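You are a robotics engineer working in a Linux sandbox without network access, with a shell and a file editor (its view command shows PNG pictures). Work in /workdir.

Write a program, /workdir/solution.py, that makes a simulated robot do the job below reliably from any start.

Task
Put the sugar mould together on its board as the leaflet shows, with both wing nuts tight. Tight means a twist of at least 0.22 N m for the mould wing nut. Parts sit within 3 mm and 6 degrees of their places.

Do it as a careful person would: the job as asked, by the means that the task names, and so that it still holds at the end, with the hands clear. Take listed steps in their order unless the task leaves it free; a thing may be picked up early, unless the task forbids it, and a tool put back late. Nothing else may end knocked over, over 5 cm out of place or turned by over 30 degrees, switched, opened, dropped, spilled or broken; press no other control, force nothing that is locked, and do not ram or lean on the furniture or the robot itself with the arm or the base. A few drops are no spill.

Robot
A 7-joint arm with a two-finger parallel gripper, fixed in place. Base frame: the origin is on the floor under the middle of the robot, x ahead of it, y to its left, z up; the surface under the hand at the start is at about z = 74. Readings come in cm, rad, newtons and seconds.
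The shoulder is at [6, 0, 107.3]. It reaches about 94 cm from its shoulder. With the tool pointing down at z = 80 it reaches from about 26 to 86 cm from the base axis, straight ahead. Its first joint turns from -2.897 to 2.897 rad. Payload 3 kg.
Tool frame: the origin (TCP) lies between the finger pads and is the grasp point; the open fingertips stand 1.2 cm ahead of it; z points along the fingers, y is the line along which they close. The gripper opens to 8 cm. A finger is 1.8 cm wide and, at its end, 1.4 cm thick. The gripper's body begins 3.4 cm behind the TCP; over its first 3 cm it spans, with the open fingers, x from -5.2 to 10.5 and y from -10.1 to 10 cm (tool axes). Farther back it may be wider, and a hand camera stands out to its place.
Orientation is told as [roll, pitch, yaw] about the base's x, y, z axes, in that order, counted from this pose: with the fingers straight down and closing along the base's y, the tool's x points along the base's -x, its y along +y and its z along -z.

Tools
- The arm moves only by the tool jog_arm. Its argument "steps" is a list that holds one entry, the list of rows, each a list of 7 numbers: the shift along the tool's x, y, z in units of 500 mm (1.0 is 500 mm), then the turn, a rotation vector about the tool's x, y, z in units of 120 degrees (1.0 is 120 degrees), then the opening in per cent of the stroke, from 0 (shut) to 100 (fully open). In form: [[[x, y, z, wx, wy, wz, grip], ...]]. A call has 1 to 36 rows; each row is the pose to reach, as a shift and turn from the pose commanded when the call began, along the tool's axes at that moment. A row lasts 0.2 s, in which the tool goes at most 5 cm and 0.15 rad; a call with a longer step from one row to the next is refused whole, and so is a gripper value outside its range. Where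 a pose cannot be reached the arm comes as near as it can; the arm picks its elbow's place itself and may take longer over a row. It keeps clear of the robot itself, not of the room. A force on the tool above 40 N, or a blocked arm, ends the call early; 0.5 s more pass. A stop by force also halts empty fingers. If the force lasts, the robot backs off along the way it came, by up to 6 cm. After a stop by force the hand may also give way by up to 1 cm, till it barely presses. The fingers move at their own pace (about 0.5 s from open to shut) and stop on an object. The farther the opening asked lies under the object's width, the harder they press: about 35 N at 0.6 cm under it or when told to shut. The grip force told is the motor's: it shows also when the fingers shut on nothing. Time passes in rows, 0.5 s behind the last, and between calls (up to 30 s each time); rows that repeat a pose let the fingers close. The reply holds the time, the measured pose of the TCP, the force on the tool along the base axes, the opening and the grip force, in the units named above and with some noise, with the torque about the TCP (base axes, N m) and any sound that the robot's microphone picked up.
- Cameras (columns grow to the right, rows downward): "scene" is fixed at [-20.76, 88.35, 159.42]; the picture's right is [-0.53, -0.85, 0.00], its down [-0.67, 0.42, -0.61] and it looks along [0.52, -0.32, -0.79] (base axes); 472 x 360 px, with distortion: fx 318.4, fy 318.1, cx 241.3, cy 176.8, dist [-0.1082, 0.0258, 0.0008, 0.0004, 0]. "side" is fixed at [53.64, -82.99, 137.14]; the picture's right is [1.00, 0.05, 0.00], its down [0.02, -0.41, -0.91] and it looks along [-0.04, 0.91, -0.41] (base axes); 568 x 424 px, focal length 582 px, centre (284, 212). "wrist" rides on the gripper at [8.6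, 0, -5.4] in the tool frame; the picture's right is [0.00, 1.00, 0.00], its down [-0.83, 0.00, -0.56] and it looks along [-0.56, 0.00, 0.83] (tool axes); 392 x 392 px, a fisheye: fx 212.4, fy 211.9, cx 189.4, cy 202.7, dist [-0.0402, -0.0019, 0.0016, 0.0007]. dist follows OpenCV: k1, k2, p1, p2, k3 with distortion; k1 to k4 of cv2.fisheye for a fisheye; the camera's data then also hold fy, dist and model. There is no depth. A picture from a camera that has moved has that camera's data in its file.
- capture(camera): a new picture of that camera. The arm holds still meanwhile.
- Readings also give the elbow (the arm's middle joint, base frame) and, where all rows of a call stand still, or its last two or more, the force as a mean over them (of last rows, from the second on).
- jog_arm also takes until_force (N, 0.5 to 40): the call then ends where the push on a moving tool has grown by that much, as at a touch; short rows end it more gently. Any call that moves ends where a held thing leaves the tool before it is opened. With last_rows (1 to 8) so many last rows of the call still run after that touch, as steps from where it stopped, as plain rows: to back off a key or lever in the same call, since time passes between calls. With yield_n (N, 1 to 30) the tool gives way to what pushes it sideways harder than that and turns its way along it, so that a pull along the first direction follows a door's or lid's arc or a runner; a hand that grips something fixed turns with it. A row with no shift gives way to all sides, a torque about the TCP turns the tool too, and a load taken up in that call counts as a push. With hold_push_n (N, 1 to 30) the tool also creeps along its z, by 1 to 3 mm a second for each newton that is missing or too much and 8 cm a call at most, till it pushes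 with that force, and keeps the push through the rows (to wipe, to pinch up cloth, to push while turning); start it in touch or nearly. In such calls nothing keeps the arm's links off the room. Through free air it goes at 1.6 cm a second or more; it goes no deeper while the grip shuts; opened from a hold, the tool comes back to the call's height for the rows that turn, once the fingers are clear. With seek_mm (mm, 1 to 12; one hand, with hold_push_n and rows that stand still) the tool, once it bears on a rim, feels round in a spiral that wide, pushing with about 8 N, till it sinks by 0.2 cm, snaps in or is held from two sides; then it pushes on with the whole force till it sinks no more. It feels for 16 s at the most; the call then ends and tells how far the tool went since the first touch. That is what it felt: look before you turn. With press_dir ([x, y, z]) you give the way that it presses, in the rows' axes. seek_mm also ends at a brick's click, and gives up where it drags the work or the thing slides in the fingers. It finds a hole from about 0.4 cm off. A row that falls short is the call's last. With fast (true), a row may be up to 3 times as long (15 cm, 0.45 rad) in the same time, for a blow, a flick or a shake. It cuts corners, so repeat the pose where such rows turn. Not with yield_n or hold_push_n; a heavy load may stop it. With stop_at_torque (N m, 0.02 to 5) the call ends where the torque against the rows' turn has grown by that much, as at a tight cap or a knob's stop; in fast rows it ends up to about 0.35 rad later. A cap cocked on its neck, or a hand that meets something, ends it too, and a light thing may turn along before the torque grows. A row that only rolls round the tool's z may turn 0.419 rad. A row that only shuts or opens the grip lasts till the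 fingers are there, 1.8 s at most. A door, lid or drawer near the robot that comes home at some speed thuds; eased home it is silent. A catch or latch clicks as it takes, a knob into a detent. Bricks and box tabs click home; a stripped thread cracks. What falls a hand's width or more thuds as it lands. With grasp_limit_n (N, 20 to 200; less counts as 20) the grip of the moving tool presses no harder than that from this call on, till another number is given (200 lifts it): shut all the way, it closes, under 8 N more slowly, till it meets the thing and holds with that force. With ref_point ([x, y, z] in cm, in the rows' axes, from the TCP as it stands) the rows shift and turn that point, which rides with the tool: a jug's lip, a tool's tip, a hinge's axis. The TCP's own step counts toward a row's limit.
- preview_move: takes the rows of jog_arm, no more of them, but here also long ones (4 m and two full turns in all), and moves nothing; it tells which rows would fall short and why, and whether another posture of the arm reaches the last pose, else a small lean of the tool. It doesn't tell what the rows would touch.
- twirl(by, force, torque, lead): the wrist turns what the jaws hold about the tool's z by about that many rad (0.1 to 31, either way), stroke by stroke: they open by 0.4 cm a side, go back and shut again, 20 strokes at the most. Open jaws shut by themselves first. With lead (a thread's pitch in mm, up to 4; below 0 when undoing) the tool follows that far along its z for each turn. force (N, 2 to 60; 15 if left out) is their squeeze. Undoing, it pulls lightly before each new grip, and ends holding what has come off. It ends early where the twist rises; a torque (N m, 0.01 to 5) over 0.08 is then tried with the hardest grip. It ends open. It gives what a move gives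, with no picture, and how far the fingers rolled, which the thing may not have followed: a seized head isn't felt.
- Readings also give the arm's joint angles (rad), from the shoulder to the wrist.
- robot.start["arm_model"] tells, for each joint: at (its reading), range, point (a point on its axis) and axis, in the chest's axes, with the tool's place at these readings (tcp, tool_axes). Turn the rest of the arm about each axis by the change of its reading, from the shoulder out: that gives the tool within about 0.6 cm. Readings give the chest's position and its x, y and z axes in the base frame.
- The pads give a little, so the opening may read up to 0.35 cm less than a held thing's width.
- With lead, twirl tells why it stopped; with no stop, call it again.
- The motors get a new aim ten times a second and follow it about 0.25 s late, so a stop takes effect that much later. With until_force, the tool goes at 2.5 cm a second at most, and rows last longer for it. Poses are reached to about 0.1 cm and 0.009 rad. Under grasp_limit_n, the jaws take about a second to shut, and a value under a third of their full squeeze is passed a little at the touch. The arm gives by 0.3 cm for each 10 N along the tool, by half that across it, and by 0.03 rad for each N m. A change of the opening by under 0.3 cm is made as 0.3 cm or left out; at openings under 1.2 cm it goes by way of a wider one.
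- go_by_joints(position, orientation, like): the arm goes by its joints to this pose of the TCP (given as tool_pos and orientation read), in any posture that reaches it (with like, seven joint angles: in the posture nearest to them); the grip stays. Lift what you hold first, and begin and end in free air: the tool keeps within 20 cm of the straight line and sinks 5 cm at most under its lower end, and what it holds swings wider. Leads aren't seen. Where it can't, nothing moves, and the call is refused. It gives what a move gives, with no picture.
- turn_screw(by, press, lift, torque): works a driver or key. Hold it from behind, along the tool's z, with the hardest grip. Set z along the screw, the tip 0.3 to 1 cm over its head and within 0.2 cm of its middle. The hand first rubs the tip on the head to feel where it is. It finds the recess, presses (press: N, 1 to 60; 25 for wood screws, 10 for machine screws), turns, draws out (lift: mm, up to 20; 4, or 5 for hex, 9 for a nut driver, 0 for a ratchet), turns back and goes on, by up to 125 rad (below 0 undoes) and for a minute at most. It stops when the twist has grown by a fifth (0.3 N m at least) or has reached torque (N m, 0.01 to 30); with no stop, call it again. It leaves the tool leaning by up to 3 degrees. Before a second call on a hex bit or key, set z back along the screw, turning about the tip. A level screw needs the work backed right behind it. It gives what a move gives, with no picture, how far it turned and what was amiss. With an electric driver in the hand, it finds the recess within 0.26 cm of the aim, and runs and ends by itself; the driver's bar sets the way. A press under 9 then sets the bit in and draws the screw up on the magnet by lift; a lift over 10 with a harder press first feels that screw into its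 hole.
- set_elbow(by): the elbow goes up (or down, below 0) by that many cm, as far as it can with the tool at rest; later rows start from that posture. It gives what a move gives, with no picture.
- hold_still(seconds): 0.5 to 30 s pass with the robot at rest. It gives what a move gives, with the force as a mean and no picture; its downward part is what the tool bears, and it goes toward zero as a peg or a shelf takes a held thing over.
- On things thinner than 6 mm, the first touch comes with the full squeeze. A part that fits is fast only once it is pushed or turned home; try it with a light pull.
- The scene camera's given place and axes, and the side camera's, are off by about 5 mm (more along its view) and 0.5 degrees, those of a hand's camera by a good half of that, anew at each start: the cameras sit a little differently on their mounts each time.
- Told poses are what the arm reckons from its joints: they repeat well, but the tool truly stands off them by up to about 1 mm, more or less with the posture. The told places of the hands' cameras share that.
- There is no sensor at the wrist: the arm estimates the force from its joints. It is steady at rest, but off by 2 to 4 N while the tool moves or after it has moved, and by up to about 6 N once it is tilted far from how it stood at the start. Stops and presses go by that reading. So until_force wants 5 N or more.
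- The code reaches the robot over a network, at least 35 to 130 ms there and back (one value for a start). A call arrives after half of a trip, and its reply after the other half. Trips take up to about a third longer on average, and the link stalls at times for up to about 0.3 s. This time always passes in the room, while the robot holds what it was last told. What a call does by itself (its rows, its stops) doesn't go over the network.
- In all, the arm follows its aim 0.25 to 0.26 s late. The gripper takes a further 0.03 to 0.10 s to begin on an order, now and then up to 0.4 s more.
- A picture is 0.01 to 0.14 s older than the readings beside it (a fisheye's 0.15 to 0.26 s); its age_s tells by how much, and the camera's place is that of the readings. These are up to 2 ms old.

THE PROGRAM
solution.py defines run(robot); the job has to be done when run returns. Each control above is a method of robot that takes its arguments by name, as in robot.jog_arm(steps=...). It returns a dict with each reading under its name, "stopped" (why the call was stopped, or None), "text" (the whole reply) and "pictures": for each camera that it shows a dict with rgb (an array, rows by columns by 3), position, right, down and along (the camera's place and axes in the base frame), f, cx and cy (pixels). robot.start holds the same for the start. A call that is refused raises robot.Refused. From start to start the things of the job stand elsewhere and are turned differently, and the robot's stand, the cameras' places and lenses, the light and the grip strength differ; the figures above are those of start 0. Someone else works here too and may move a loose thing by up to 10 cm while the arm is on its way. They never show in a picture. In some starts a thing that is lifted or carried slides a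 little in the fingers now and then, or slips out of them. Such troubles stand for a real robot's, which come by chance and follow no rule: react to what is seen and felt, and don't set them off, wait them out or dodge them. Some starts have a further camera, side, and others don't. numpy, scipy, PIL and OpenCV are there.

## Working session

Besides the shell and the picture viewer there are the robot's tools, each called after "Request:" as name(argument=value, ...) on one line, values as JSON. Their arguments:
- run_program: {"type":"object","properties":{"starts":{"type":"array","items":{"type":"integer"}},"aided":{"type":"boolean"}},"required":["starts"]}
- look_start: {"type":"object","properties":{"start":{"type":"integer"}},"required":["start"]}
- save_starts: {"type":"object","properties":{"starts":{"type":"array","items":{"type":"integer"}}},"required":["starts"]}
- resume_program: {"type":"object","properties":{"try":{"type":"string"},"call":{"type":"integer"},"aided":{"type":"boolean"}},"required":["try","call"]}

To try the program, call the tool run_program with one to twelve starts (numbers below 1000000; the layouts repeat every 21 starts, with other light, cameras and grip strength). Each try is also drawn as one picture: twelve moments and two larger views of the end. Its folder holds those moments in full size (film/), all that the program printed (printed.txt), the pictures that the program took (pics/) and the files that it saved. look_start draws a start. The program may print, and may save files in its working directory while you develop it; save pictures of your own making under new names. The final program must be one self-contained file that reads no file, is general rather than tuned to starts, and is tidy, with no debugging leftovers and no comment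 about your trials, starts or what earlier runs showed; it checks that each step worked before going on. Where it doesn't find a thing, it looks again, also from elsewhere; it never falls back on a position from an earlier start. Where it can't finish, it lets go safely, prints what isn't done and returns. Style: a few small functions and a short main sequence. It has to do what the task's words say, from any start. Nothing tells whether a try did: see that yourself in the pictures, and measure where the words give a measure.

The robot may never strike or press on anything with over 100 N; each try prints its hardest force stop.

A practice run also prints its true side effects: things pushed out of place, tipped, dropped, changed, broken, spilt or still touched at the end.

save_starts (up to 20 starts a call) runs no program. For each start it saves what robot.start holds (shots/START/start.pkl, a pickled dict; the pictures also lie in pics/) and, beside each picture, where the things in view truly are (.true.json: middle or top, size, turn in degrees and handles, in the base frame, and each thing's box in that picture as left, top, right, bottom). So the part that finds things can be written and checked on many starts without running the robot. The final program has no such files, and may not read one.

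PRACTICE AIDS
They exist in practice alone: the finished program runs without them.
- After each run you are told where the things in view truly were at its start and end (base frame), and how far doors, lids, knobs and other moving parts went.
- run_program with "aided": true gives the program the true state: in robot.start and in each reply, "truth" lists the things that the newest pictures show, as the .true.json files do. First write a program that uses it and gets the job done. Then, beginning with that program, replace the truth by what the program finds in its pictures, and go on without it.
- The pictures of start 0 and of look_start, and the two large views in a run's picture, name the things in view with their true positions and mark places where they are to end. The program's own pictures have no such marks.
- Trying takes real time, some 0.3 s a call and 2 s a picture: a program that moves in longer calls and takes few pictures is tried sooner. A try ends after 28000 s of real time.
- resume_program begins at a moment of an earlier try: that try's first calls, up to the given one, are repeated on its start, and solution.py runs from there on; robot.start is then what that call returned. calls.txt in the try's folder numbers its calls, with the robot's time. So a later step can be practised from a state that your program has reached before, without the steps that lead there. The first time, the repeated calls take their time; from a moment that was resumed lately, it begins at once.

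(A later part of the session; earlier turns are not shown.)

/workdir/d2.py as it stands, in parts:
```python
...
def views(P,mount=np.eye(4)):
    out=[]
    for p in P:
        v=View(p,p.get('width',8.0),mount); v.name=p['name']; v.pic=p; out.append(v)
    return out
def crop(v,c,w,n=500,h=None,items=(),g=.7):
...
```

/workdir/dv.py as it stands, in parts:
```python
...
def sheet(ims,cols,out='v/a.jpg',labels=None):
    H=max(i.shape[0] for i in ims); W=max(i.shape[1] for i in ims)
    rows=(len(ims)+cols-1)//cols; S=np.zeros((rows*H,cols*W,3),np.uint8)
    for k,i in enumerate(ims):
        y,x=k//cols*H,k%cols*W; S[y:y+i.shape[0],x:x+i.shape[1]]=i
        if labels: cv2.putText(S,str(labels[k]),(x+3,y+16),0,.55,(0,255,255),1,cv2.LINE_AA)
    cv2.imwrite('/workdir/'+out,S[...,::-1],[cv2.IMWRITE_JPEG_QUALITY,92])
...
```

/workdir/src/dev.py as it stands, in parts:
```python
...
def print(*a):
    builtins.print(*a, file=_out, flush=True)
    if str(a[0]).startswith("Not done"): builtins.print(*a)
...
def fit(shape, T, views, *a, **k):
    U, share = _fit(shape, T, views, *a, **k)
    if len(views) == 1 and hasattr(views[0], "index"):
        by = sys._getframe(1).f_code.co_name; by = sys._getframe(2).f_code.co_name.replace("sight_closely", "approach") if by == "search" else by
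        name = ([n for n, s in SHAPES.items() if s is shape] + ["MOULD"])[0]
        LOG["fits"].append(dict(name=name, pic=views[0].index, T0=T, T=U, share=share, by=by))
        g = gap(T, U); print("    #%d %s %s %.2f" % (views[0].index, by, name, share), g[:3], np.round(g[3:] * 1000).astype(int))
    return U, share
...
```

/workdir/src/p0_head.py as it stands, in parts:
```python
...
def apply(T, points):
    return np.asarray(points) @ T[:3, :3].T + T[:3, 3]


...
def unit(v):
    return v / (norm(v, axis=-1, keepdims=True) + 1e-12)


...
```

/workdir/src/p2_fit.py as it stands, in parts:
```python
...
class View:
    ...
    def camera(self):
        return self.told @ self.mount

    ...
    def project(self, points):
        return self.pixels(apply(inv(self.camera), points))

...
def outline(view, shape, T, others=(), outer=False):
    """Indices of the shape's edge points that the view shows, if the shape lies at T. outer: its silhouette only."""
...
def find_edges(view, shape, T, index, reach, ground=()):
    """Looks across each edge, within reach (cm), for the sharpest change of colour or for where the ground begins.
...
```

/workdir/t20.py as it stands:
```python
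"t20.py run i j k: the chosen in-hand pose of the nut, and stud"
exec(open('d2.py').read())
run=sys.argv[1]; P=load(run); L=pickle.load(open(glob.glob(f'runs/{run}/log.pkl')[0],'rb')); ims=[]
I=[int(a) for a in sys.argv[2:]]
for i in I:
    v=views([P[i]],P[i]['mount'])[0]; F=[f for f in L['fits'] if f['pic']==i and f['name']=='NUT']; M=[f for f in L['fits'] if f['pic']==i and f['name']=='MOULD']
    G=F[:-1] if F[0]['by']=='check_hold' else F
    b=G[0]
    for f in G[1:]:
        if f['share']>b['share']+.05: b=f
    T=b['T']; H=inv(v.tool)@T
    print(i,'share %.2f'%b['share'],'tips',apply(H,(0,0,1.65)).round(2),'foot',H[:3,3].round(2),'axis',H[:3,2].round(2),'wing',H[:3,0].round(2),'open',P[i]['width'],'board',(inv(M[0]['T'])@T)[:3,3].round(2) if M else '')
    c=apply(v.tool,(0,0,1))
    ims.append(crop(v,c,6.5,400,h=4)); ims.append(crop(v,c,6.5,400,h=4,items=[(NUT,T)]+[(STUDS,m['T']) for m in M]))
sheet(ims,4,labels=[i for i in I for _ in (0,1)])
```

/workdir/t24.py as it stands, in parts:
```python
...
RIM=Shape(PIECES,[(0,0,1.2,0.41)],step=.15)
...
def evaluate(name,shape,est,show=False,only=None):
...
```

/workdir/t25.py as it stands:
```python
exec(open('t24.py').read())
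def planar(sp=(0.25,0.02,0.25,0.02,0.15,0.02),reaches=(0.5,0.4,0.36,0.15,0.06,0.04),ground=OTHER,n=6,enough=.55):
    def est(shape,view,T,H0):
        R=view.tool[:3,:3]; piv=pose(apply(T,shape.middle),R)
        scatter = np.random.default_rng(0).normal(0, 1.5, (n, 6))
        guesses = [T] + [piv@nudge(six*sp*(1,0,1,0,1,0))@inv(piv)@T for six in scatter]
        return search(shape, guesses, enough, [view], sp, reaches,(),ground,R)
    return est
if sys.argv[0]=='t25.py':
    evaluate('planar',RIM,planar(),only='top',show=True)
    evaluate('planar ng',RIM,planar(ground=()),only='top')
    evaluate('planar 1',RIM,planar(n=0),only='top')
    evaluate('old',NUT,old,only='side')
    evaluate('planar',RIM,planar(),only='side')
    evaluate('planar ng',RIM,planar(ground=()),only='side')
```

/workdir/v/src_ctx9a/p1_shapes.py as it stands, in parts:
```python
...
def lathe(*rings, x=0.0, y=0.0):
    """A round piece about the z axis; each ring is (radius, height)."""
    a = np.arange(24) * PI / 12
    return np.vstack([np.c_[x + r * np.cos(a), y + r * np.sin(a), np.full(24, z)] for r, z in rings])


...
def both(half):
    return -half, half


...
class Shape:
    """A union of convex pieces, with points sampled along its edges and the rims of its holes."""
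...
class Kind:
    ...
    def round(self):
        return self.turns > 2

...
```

Request:
resume_program(try="054_start123", call=833)

```text
start 123: the program ran to its end; ended at 1599 s after 135 calls; force stops 0; side effects: none; picture: runs/056_start123/film.png
truly, at the start (base frame, cm): side rail middle [20.2, 63.0, 75.6], turned 35.0 degrees; end block middle [58.5, 36.8, 75.4], turned -45.0 degrees; long comb middle [0.5, 82.0, 75.4], turned 50.0 degrees; red clamp bar middle [14.7, 40.6, 75.0], turned 43.0 degrees; side rail middle [14.1, 68.6, 75.6], turned 46.0 degrees; end block middle [59.3, 30.9, 75.4], turned -40.0 degrees; long comb middle [7.1, 68.4, 75.8], turned 45.0 degrees; red clamp bar middle [31.5, 26.0, 75.0], turned 50.0 degrees; cross slat middle [46.5, 18.9, 75.8], turned -45.0 degrees; cross slat middle [67.9, 5.5, 75.4], turned -32.0 degrees; cross slat middle [52.1, 13.2, 75.8], turned -45.0 degrees; cross slat middle [81.2, 47.6, 75.4], turned -155.0 degrees; cross slat middle [60.0, -3.8, 75.4], turned 65.0 degrees; yellow locking peg middle [72.8, 40.2, 74.7], turned 101.0 degrees; yellow locking peg middle [64.6, 28.6, 74.7], turned 128.0 degrees; yellow locking peg middle [58.5, 22.7, 74.7], turned 121.0 degrees
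truly, at the end (base frame, cm): side rail middle [29.6, 39.1, 77.6], turned -45.0 degrees; end block middle [44.8, 35.4, 77.8], turned 135.0 degrees; long comb middle [37.1, 46.5, 77.8], turned -45.0 degrees; red clamp bar middle [25.8, 54.1, 79.4], turned -45.0 degrees; side rail middle [40.8, 50.4, 77.6], turned 135.0 degrees; end block middle [25.8, 54.3, 77.8], turned -45.0 degrees; long comb middle [33.7, 43.1, 77.8], turned 135.0 degrees; red clamp bar middle [44.7, 35.2, 79.4], turned 135.0 degrees; cross slat middle [38.3, 41.8, 77.8], turned -45.0 degrees; cross slat middle [29.3, 50.7, 77.8], turned -45.0 degrees; cross slat middle [35.3, 44.8, 77.8], turned -45.0 degrees; cross slat middle [41.2, 38.9, 77.8], turned 135.0 degrees; cross slat middle [32.3, 47.8, 77.8], turned 135.0 degrees; yellow locking peg middle [25.2, 43.6, 77.9], turned 89.0 degrees; yellow locking peg middle [45.2, 45.9, 77.9], turned -74.0 degrees; yellow locking peg middle [34.1, 34.7, 77.9], turned 13.0 degrees
H [ 0.16 -0.05  0.26] [ 0.61  0.32 -0.73] 3.96
0.6 0 down True 0.63 -0.09 -0.00 [0.4, 1.1, -0.8] pull False 0.89 [-0.2, 1.6, -4.7] 3.96 None
   slid [ 0.07  0.3  -0.01  0.28 -0.05  0.04]
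0.45 0 down True 0.55 -0.07 -0.01 [0.3, 0.4, -1.3] pull False 0.86 [0.3, 0.7, -5.0] 3.96 None
   slid [ 0.06  0.35  0.01  0.31 -0.04  0.04]
0.35 0 down True 0.39 -0.03 -0.05 [-0.5, 1.3, -0.8] pull False 0.90 [-0.7, 0.6, -4.4] 3.96 None
   slid [-0.42  0.19 -0.32  0.19 -0.11 -0.02]
0.25 0 down True 0.29 -0.06 -0.03 [0.1, 2.1, -0.2] pull False 0.84 [-0.6, 1.8, -4.3] 3.96 None
   slid [-0.43  0.16 -0.33  0.15 -0.11 -0.02]
0.17 0 down True 0.25 -0.05 -0.15 [0.3, 1.1, -0.4] pull False 0.86 [-0.2, 1.1, -3.9] 3.96 None
   slid [-0.43  0.16 -0.32  0.14 -0.11 -0.01]
0.1 0 down True 0.19 -0.03 -0.20 [-0.4, 0.8, -0.6] pull False 0.88 [-0.2, 0.7, -4.4] 3.96 None
   slid [-0.44  0.16 -0.31  0.13 -0.11 -0.01]
0 0 down True 0.08 -0.05 -0.09 [-0.5, 1.7, -0.2] pull False 0.84 [-0.5, 1.7, -3.4] 3.93 None
   slid [-0.4   0.29 -0.3   0.13 -0.13 -0.01]
-0.1 0 down True -0.01 -0.09 -0.09 [0.7, 0.0, -1.2] pull False 0.90 [0.3, 0.4, -4.5] 3.93 None
   slid [-0.37  0.4  -0.29  0.15 -0.14  0.  ]
-0.2 0 down True -0.13 -0.05 -0.05 [-0.9, 0.3, -0.2] pull False 0.87 [-0.2, 0.9, -4.7] 3.93 None
   slid [-0.37  0.51 -0.27  0.2  -0.15  0.04]
```

```bash
cd /workdir && python t20.py 056_start123 1 2 3 4 5 6 7 8 10 12
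```

```text
1 share 0.50 tips [0.45 0.02 0.14] foot [-0.75 -0.39  1.19] axis [ 0.73  0.25 -0.64] wing [ 0.19 -0.97 -0.16] open 3.96 board 
2 share 0.58 tips [0.51 0.1  0.28] foot [-0.8  -0.25  1.23] axis [ 0.79  0.21 -0.57] wing [ 0.12 -0.97 -0.19] open 3.96 board [-13.39  -0.43  10.41]
3 share 0.52 tips [0.53 0.08 0.27] foot [-0.81 -0.27  1.17] axis [ 0.81  0.22 -0.55] wing [ 0.12 -0.97 -0.2 ] open 3.96 board [-13.41   0.03   8.4 ]
4 share 0.56 tips [0.29 0.04 0.15] foot [-0.8  -0.43  1.3 ] axis [ 0.66  0.29 -0.7 ] wing [ 0.18 -0.96 -0.22] open 3.96 board [-13.4    0.14   8.29]
5 share 0.50 tips [ 0.16 -0.05  0.26] foot [-0.84 -0.58  1.46] axis [ 0.61  0.32 -0.73] wing [ 0.21 -0.95 -0.24] open 3.96 board [-13.49   0.08   8.23]
6 share 0.63 tips [ 0.23 -0.07  0.42] foot [-1.07 -0.65  1.26] axis [ 0.79  0.35 -0.51] wing [ 0.22 -0.93 -0.3 ] open 3.96 board 
7 share 0.48 tips [ 0.24 -0.07  0.41] foot [-1.09 -0.64  1.21] axis [ 0.8   0.34 -0.48] wing [ 0.22 -0.93 -0.29] open 3.96 board 
8 share 0.55 tips [-0.1   0.41  0.74] foot [-1.27 -0.28  1.67] axis [ 0.71  0.42 -0.56] wing [ 0.3  -0.91 -0.3 ] open 3.96 board 
10 share 0.42 tips [-0.13  0.42  0.7 ] foot [-1.25 -0.28  1.69] axis [ 0.68  0.42 -0.6 ] wing [ 0.29 -0.91 -0.31] open 3.96 board 
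12 share 0.50 tips [-0.23  0.44  0.6 ] foot [-1.33 -0.29  1.58] axis [ 0.67  0.44 -0.6 ] wing [ 0.3  -0.9  -0.32] open 3.93 board 
```

View /workdir/v/a.jpg

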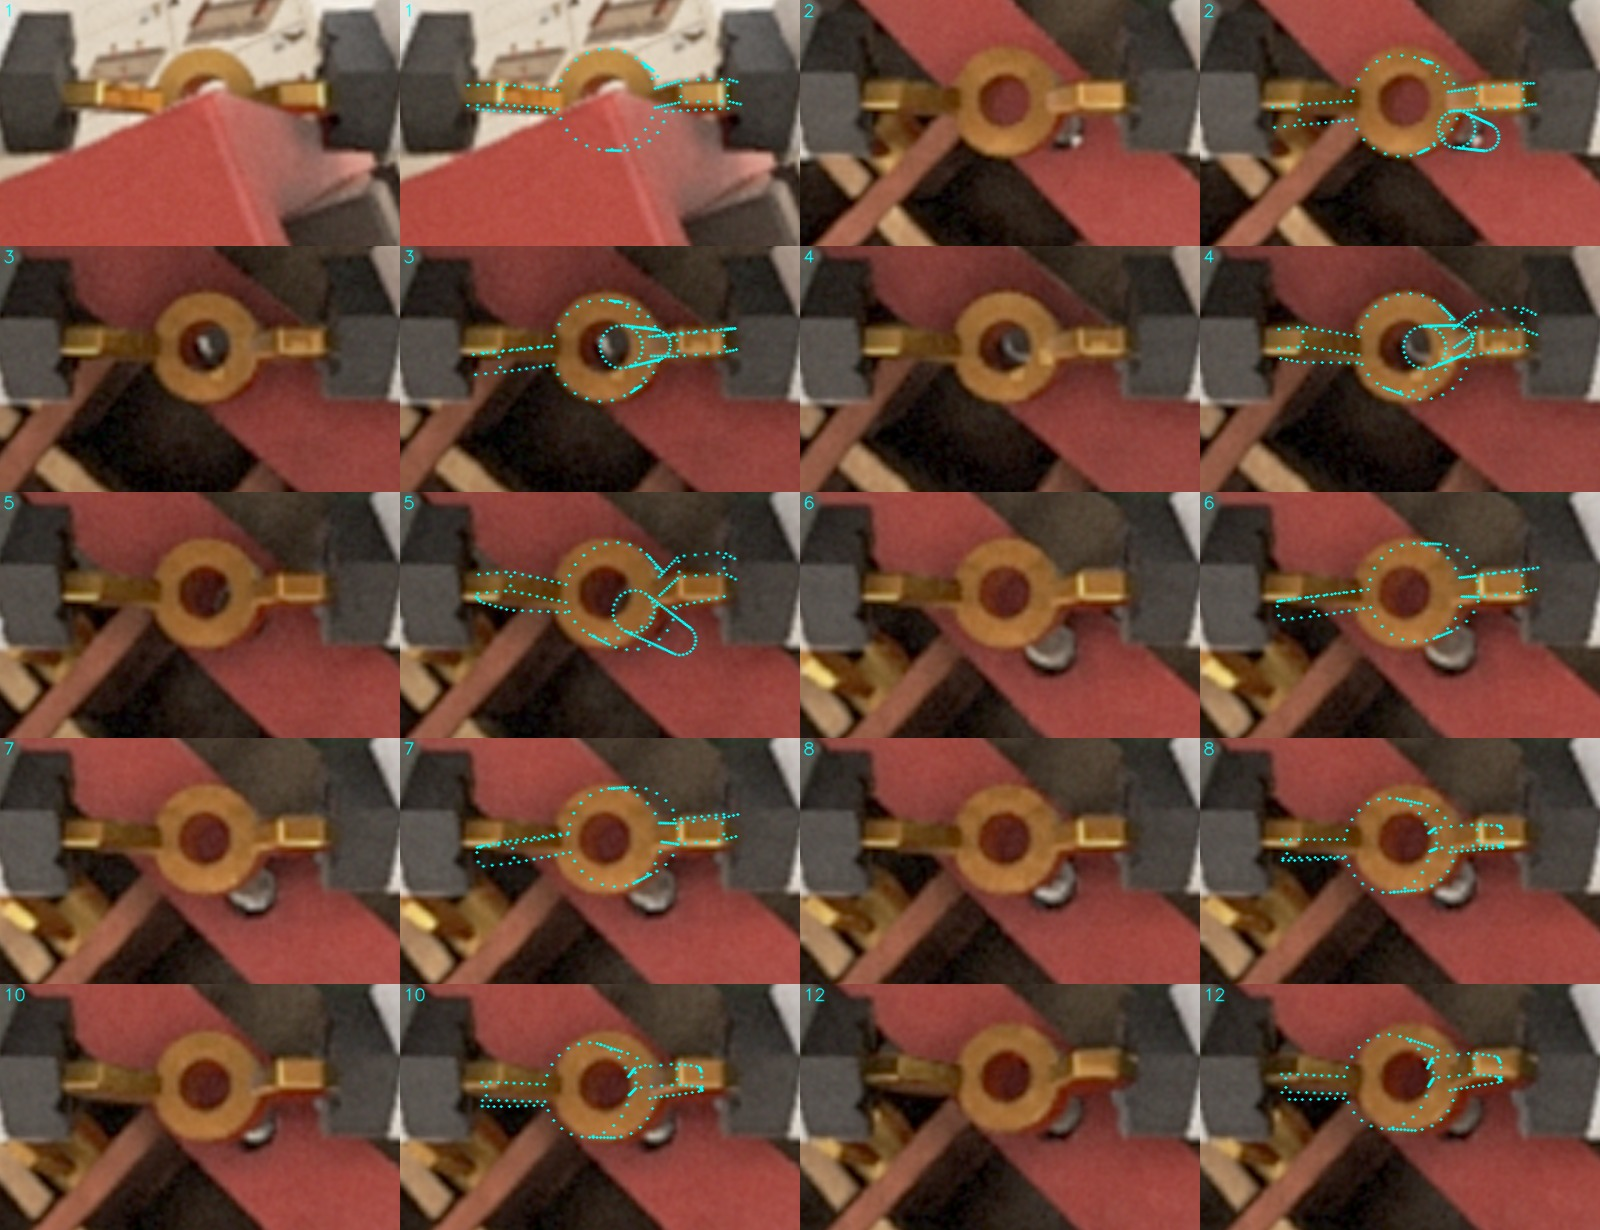

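```bash
cd /workdir && cat > t26.py <<'E'
exec(open('t25.py').read())
ims=[];lab=[]
for s in seqs:
    if (s['run'][-3:],s['idx'][0]) in [('t94',143),('t99',117),('106',142),('109',213),('105',136),('111',154),('124',166),('121',136)]:
        v=views(s['pics'][-1:],s['pics'][0]['mount'])[0]; T=v.tool@s['old']; c=apply(T,(0,0,1.1))
        ims+=[crop(v,c,5,660,h=3,items=[(RIM,T)])]; lab+=[s['run'][-3:]]
sheet(ims,2,labels=lab)
E
python t26.py
```

```text
(no output)
```

View /workdir/v/a.jpg

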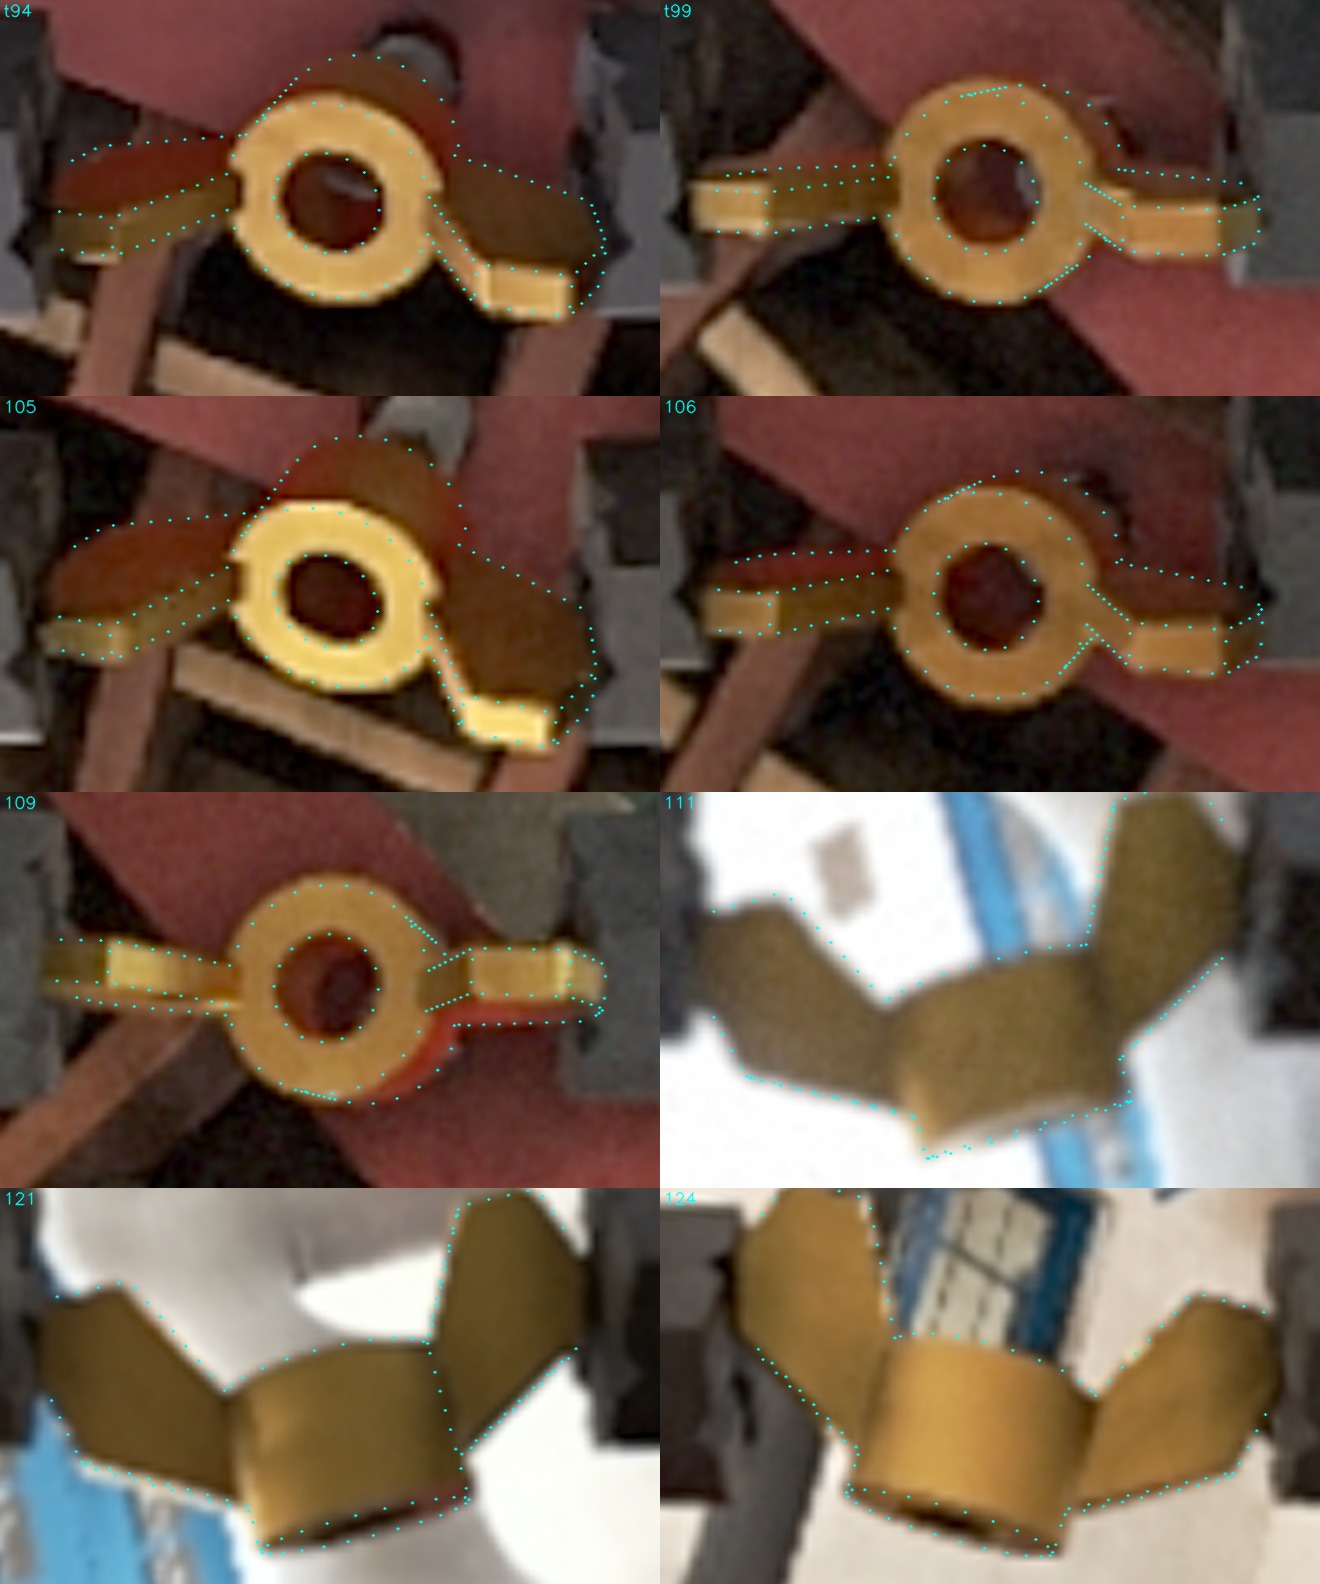

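```bash
cd /workdir && cat > t27.py <<'E'
exec(open('t25.py').read())
def make(p):
    r,h,hole,t,x1,z1,x2,z2,x3,z3,x4,z0,z5=p
    W=((0.75,z0),(x1,z1),(x2,z2),(x3,z3),(x4,z3),(0.75,z5))
    return Shape([lathe((r, 0), (r, h))]+[np.array([(s * x, y, z) for x, z in W for y in both(t)]) for s in (-1, 1)],[(0,0,h,hole)],step=.15)
bad={('101',140),('114',162),('122',184),('122',211),('123',149),('123',175),('t93',144),('t90',161),('t85',116)}
D=[]
for s in seqs:
    if (s['run'][-3:],s['idx'][0]) in bad: continue
    v=views(s['pics'][-1:],s['pics'][0]['mount'])[0]; T=v.tool@s['old']; top=unit(apply(T,(0,0,1))-v.camera[:3,3])[2]<-.5; D.append((v,T,top))
D=[d for d in D if d[2]]+[d for d in D if not d[2]][::3]
def score(p):
    sh=make(p); out=[]
    for v,T,top in D:
        sp=(.05,.05,.02,.04,.04,.03) if top else (.05,.03,.05,.03,.03,.03)
        U,_=fit(sh,T,[v],sp,(0.15,0.06))
        idx=outline(v,sh,U); pts,n,px,c=find_edges(v,sh,U,idx,0.06); m=((v.project(apply(U,pts))-px)*n).sum(1)
        out.append(np.mean(np.exp(-(m/.5)**2/2)*(c>.05)))
    out=np.array(out); tops=np.array([d[2] for d in D]); return out[tops].mean(),out[~tops].mean()
p=np.array([.8,1.2,.41,.15,1.93,.95,2.1,1.65,1.93,2.22,1.3,.3,1.15]); best=score(p); print(best,len(D))
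for rnd in range(2):
  for k in (0,3,2,1,9,10,8,6,7,4,5,11,12):
    for d in (.02,-.02):
        moved=False
        while True:
            q=p.copy(); q[k]+=d*(1 if k in(0,2,3) else 2); s=score(q)
            if sum(s)>sum(best)+.003: p,best,moved=q,s,True
            else: break
        if moved: break
  print(p,np.round(best,3),flush=True)
E
timeout 550 python t27.py
```

```text
(np.float64(0.5403367583668288), np.float64(0.6336887163192482)) 36
[0.84 1.16 0.41 0.17 1.93 0.91 2.1  1.61 1.89 2.18 1.3  0.26 1.15] [0.656 0.672]
[0.84 1.16 0.41 0.17 1.89 0.91 2.1  1.61 1.89 2.18 1.3  0.26 1.15] [0.656 0.678]
```

```bash
cd /workdir && cat > t28.py <<'E'
exec(open('t25.py').read())
W=((0.75,0.27),(1.91,0.92),(2.1,1.62),(1.9,2.19),(1.3,2.19),(0.75,1.15))
NEW=Shape([lathe((.84, 0), (.84, 1.17))]+[np.array([(s * x, y, z) for x, z in W for y in both(.175)]) for s in (-1, 1)],[(0,0,1.17,.41)],step=.15)
if sys.argv[0]=='t28.py':
    evaluate('planar',NEW,planar(),only='top',show=True)
    evaluate('planar ng',NEW,planar(ground=()),only='top')
    evaluate('planar 1',NEW,planar(n=0),only='top')
    evaluate('old',NEW,old,only='top')
    evaluate('old',NEW,old,only='side')
    evaluate('planar',NEW,planar(),only='side')
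    evaluate('planar ng',NEW,planar(ground=()),only='side')
E
python t28.py
```

```text
t84 113 -0.89 [0.01 0.01 0.01 0.82 0.02 0.  ]  moved [-0.   -0.05 -0.05] [-0.01  0.01 -0.01]
t85 116 -0.96 [ 0.02  0.06  0.    0.68  0.   -0.02]  moved [0.02 0.15 0.14] [ 0.06  0.02 -0.01]
t90 161 -0.97 [0.02 0.07 0.   0.85 0.02 0.28]  moved [0.23 0.03 0.42] [-0.02 -0.08  0.01]
t91 150 -0.95 [0.02 0.03 0.01 0.72 0.02 0.33]  moved [-0.06  0.04  0.21] [ 0.05 -0.04 -0.01]
t93 144 -0.98 [0.02 0.06 0.01 0.68 0.05 0.24]  moved [ 0.08 -0.16  0.36] [-0.06 -0.05 -0.03]
t87 150 -0.69 [0.01 0.02 0.   0.78 0.03 0.12] STOP moved [ 0.03  0.1  -0.1 ] [-0.02 -0.    0.  ]
100 141 -0.91 [0.02 0.03 0.   0.89 0.01 0.06]  moved [-0.07 -0.03  0.09] [-0.04  0.01  0.  ]
101 140 -0.97 [0.03 0.1  0.01 0.8  0.03 0.4 ] STOP moved [-0.09 -0.08 -0.35] [-0.01  0.12 -0.02]
103 180 -0.86 [ 0.    0.    0.    0.82  0.01 -0.01]  moved [-0.04 -0.05 -0.  ] [-0.03 -0.    0.01]
t94 143 -0.89 [0.02 0.03 0.01 0.8  0.01 0.04] STOP moved [-0.02 -0.06 -0.11] [ 0.01  0.02 -0.01]
t95 151 -0.95 [0.04 0.03 0.02 0.75 0.   0.05]  moved [-0.06 -0.03  0.09] [-0.02  0.   -0.01]
t99 117 -0.94 [0.03 0.1  0.01 0.82 0.   0.32] STOP moved [-0.02  0.1   0.14] [ 0.03  0.06 -0.02]
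t99 138 -0.81 [ 0.02  0.03  0.01  0.79  0.01 -0.04]  moved [-0.02 -0.04 -0.03] [-0.01 -0.01  0.01]
105 136 -0.80 [ 0.01  0.01  0.01  0.78  0.02 -0.02]  moved [-0.04 -0.13 -0.18] [ 0.01  0.01 -0.02]
106 142 -0.94 [0.01 0.02 0.   0.89 0.02 0.1 ] STOP moved [-0.02 -0.05 -0.06] [-0.01  0.01 -0.01]
108 274 -0.96 [0.03 0.1  0.01 0.78 0.   0.13]  moved [-0.03  0.05  0.04] [ 0.04 -0.02 -0.01]
109 190 -0.91 [ 0.01  0.04  0.01  0.81  0.   -0.07]  moved [ 0.03 -0.07 -0.12] [-0.   -0.02  0.01]
109 213 -0.95 [0.02 0.07 0.01 0.81 0.02 0.24] STOP moved [-0.04  0.03  0.07] [0.02 0.05 0.01]
114 162 -0.95 [ 0.18  0.24  0.07  0.47  0.03 -0.24] STOP moved [-0.19 -0.06 -0.35] [-0.08  0.07 -0.04]
116 143 -0.97 [0.01 0.02 0.   0.74 0.02 0.19]  moved [ 0.04 -0.08  0.17] [-0.01  0.    0.01]
117 215 -0.62 [ 0.02  0.02  0.01  0.65  0.   -0.  ]  moved [-0.01 -0.05 -0.01] [ 0.   -0.01  0.02]
120 122 -0.95 [0.02 0.11 0.01 0.7  0.01 0.15]  moved [ 0.05 -0.02  0.2 ] [-0.02  0.02 -0.  ]
120 142 -0.84 [0.03 0.06 0.04 0.72 0.02 0.08] STOP moved [-0.07 -0.02 -0.01] [ 0.01  0.04 -0.01]
121 158 -0.96 [0.01 0.02 0.01 0.75 0.02 0.28]  moved [-0.17 -0.02  0.28] [-0.05  0.03 -0.01]
122 184 -0.95 [0.02 0.04 0.01 0.72 0.03 0.5 ] STOP moved [ 0.03 -0.08 -0.21] [-0.02  0.04 -0.01]
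122 211 -0.97 [0.03 0.11 0.01 0.73 0.02 0.45]  moved [ 0.08 -0.17  0.36] [-0.05 -0.01  0.01]
123 149 -0.98 [0.02 0.03 0.01 0.69 0.01 0.31] STOP moved [-0.09 -0.1  -0.03] [-0.08  0.1  -0.04]
123 175 -0.97 [0.04 0.15 0.01 0.73 0.02 0.43]  moved [ 0.14 -0.2   0.55] [-0.07  0.01  0.02]
124 146 -0.91 [0.02 0.05 0.   0.85 0.01 0.14]  moved [0.05 0.01 0.16] [-0.01  0.01 -0.  ]
planar n 29 mean [0.024 0.057 0.01  0.759 0.016] max [0.175 0.237 0.068 0.892 0.047] stop height sd 0.203 11s
planar ng n 29 mean [0.026 0.051 0.01  0.757 0.016] max [0.197 0.135 0.085 0.894 0.047] stop height sd 0.158 6s
planar 1 n 29 mean [0.024 0.052 0.011 0.758 0.016] max [0.17  0.154 0.073 0.892 0.047] stop height sd 0.162 9s
old n 29 mean [0.03  0.051 0.015 0.766 0.02 ] max [0.222 0.125 0.14  0.896 0.069] stop height sd 0.134 5s
old n 47 mean [0.036 0.008 0.013 0.766 0.019] max [0.117 0.035 0.065 0.886 0.12 ] stop height sd 0.073 7s
planar n 47 mean [0.035 0.007 0.012 0.748 0.015] max [0.22  0.056 0.103 0.893 0.046] stop height sd 0.076 17s
planar ng n 47 mean [0.039 0.008 0.013 0.742 0.015] max [0.22  0.044 0.126 0.89  0.047] stop height sd 0.078 8s
```

```bash
cd /workdir; ls; wc -l src/*.py; cat mk.sh; cat ed.py
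```

```text
cal.pkl
d2.py
dv.py
e1.py
ed.py
find_test.py
found.pkl
mk.sh
pics
plan_test.py
runs
shots
show.py
sm.py
solution.py
src
start0
t1.py
t10.py
t11.py
t12.py
t13.py
t14.py
t15.py
t16.py
t17.py
t18.py
t19.py
t2.py
t20.py
t21.py
t22.py
t23.py
t24.py
t25.py
t26.py
t27.py
t28.py
t3.py
t4.py
t5.py
t6.py
t7.py
t8.py
t9.py
up.py
v
    38 src/arm0.py
    27 src/board0.py
    78 src/dev.py
    53 src/geo.py
   103 src/p0_head.py
   221 src/p1_shapes.py
   175 src/p2_fit.py
    73 src/p3_find.py
   111 src/p4_arm.py
   236 src/p5_plan.py
   122 src/p6_bench.py
   111 src/p7_job.py
   207 src/p8_act.py
   167 src/p9_main.py
    17 src/x1.py
    20 src/x2.py
     8 src/x3.py
    34 src/x4.py
    14 src/x5.py
    35 src/x6.py
    33 src/x7.py
    36 src/x8.py
    22 src/x9.py
    22 src/xn.py
    11 src/xr.py
    11 src/xs.py
  1985 total
#!/bin/sh
cat src/p[0-9]*.py "$@" > solution.py
def sub(f,a,b,n=1):
    f='/workdir/src/'+f; s=open(f).read(); assert a in s,(f,a); open(f,'w').write(s.replace(a,b,n))
def between(f,a,b,new):
    f='/workdir/src/'+f; s=open(f).read(); i=s.index(a); j=s.index(b,i) if b else len(s); open(f,'w').write(s[:i]+new+s[j:])
```

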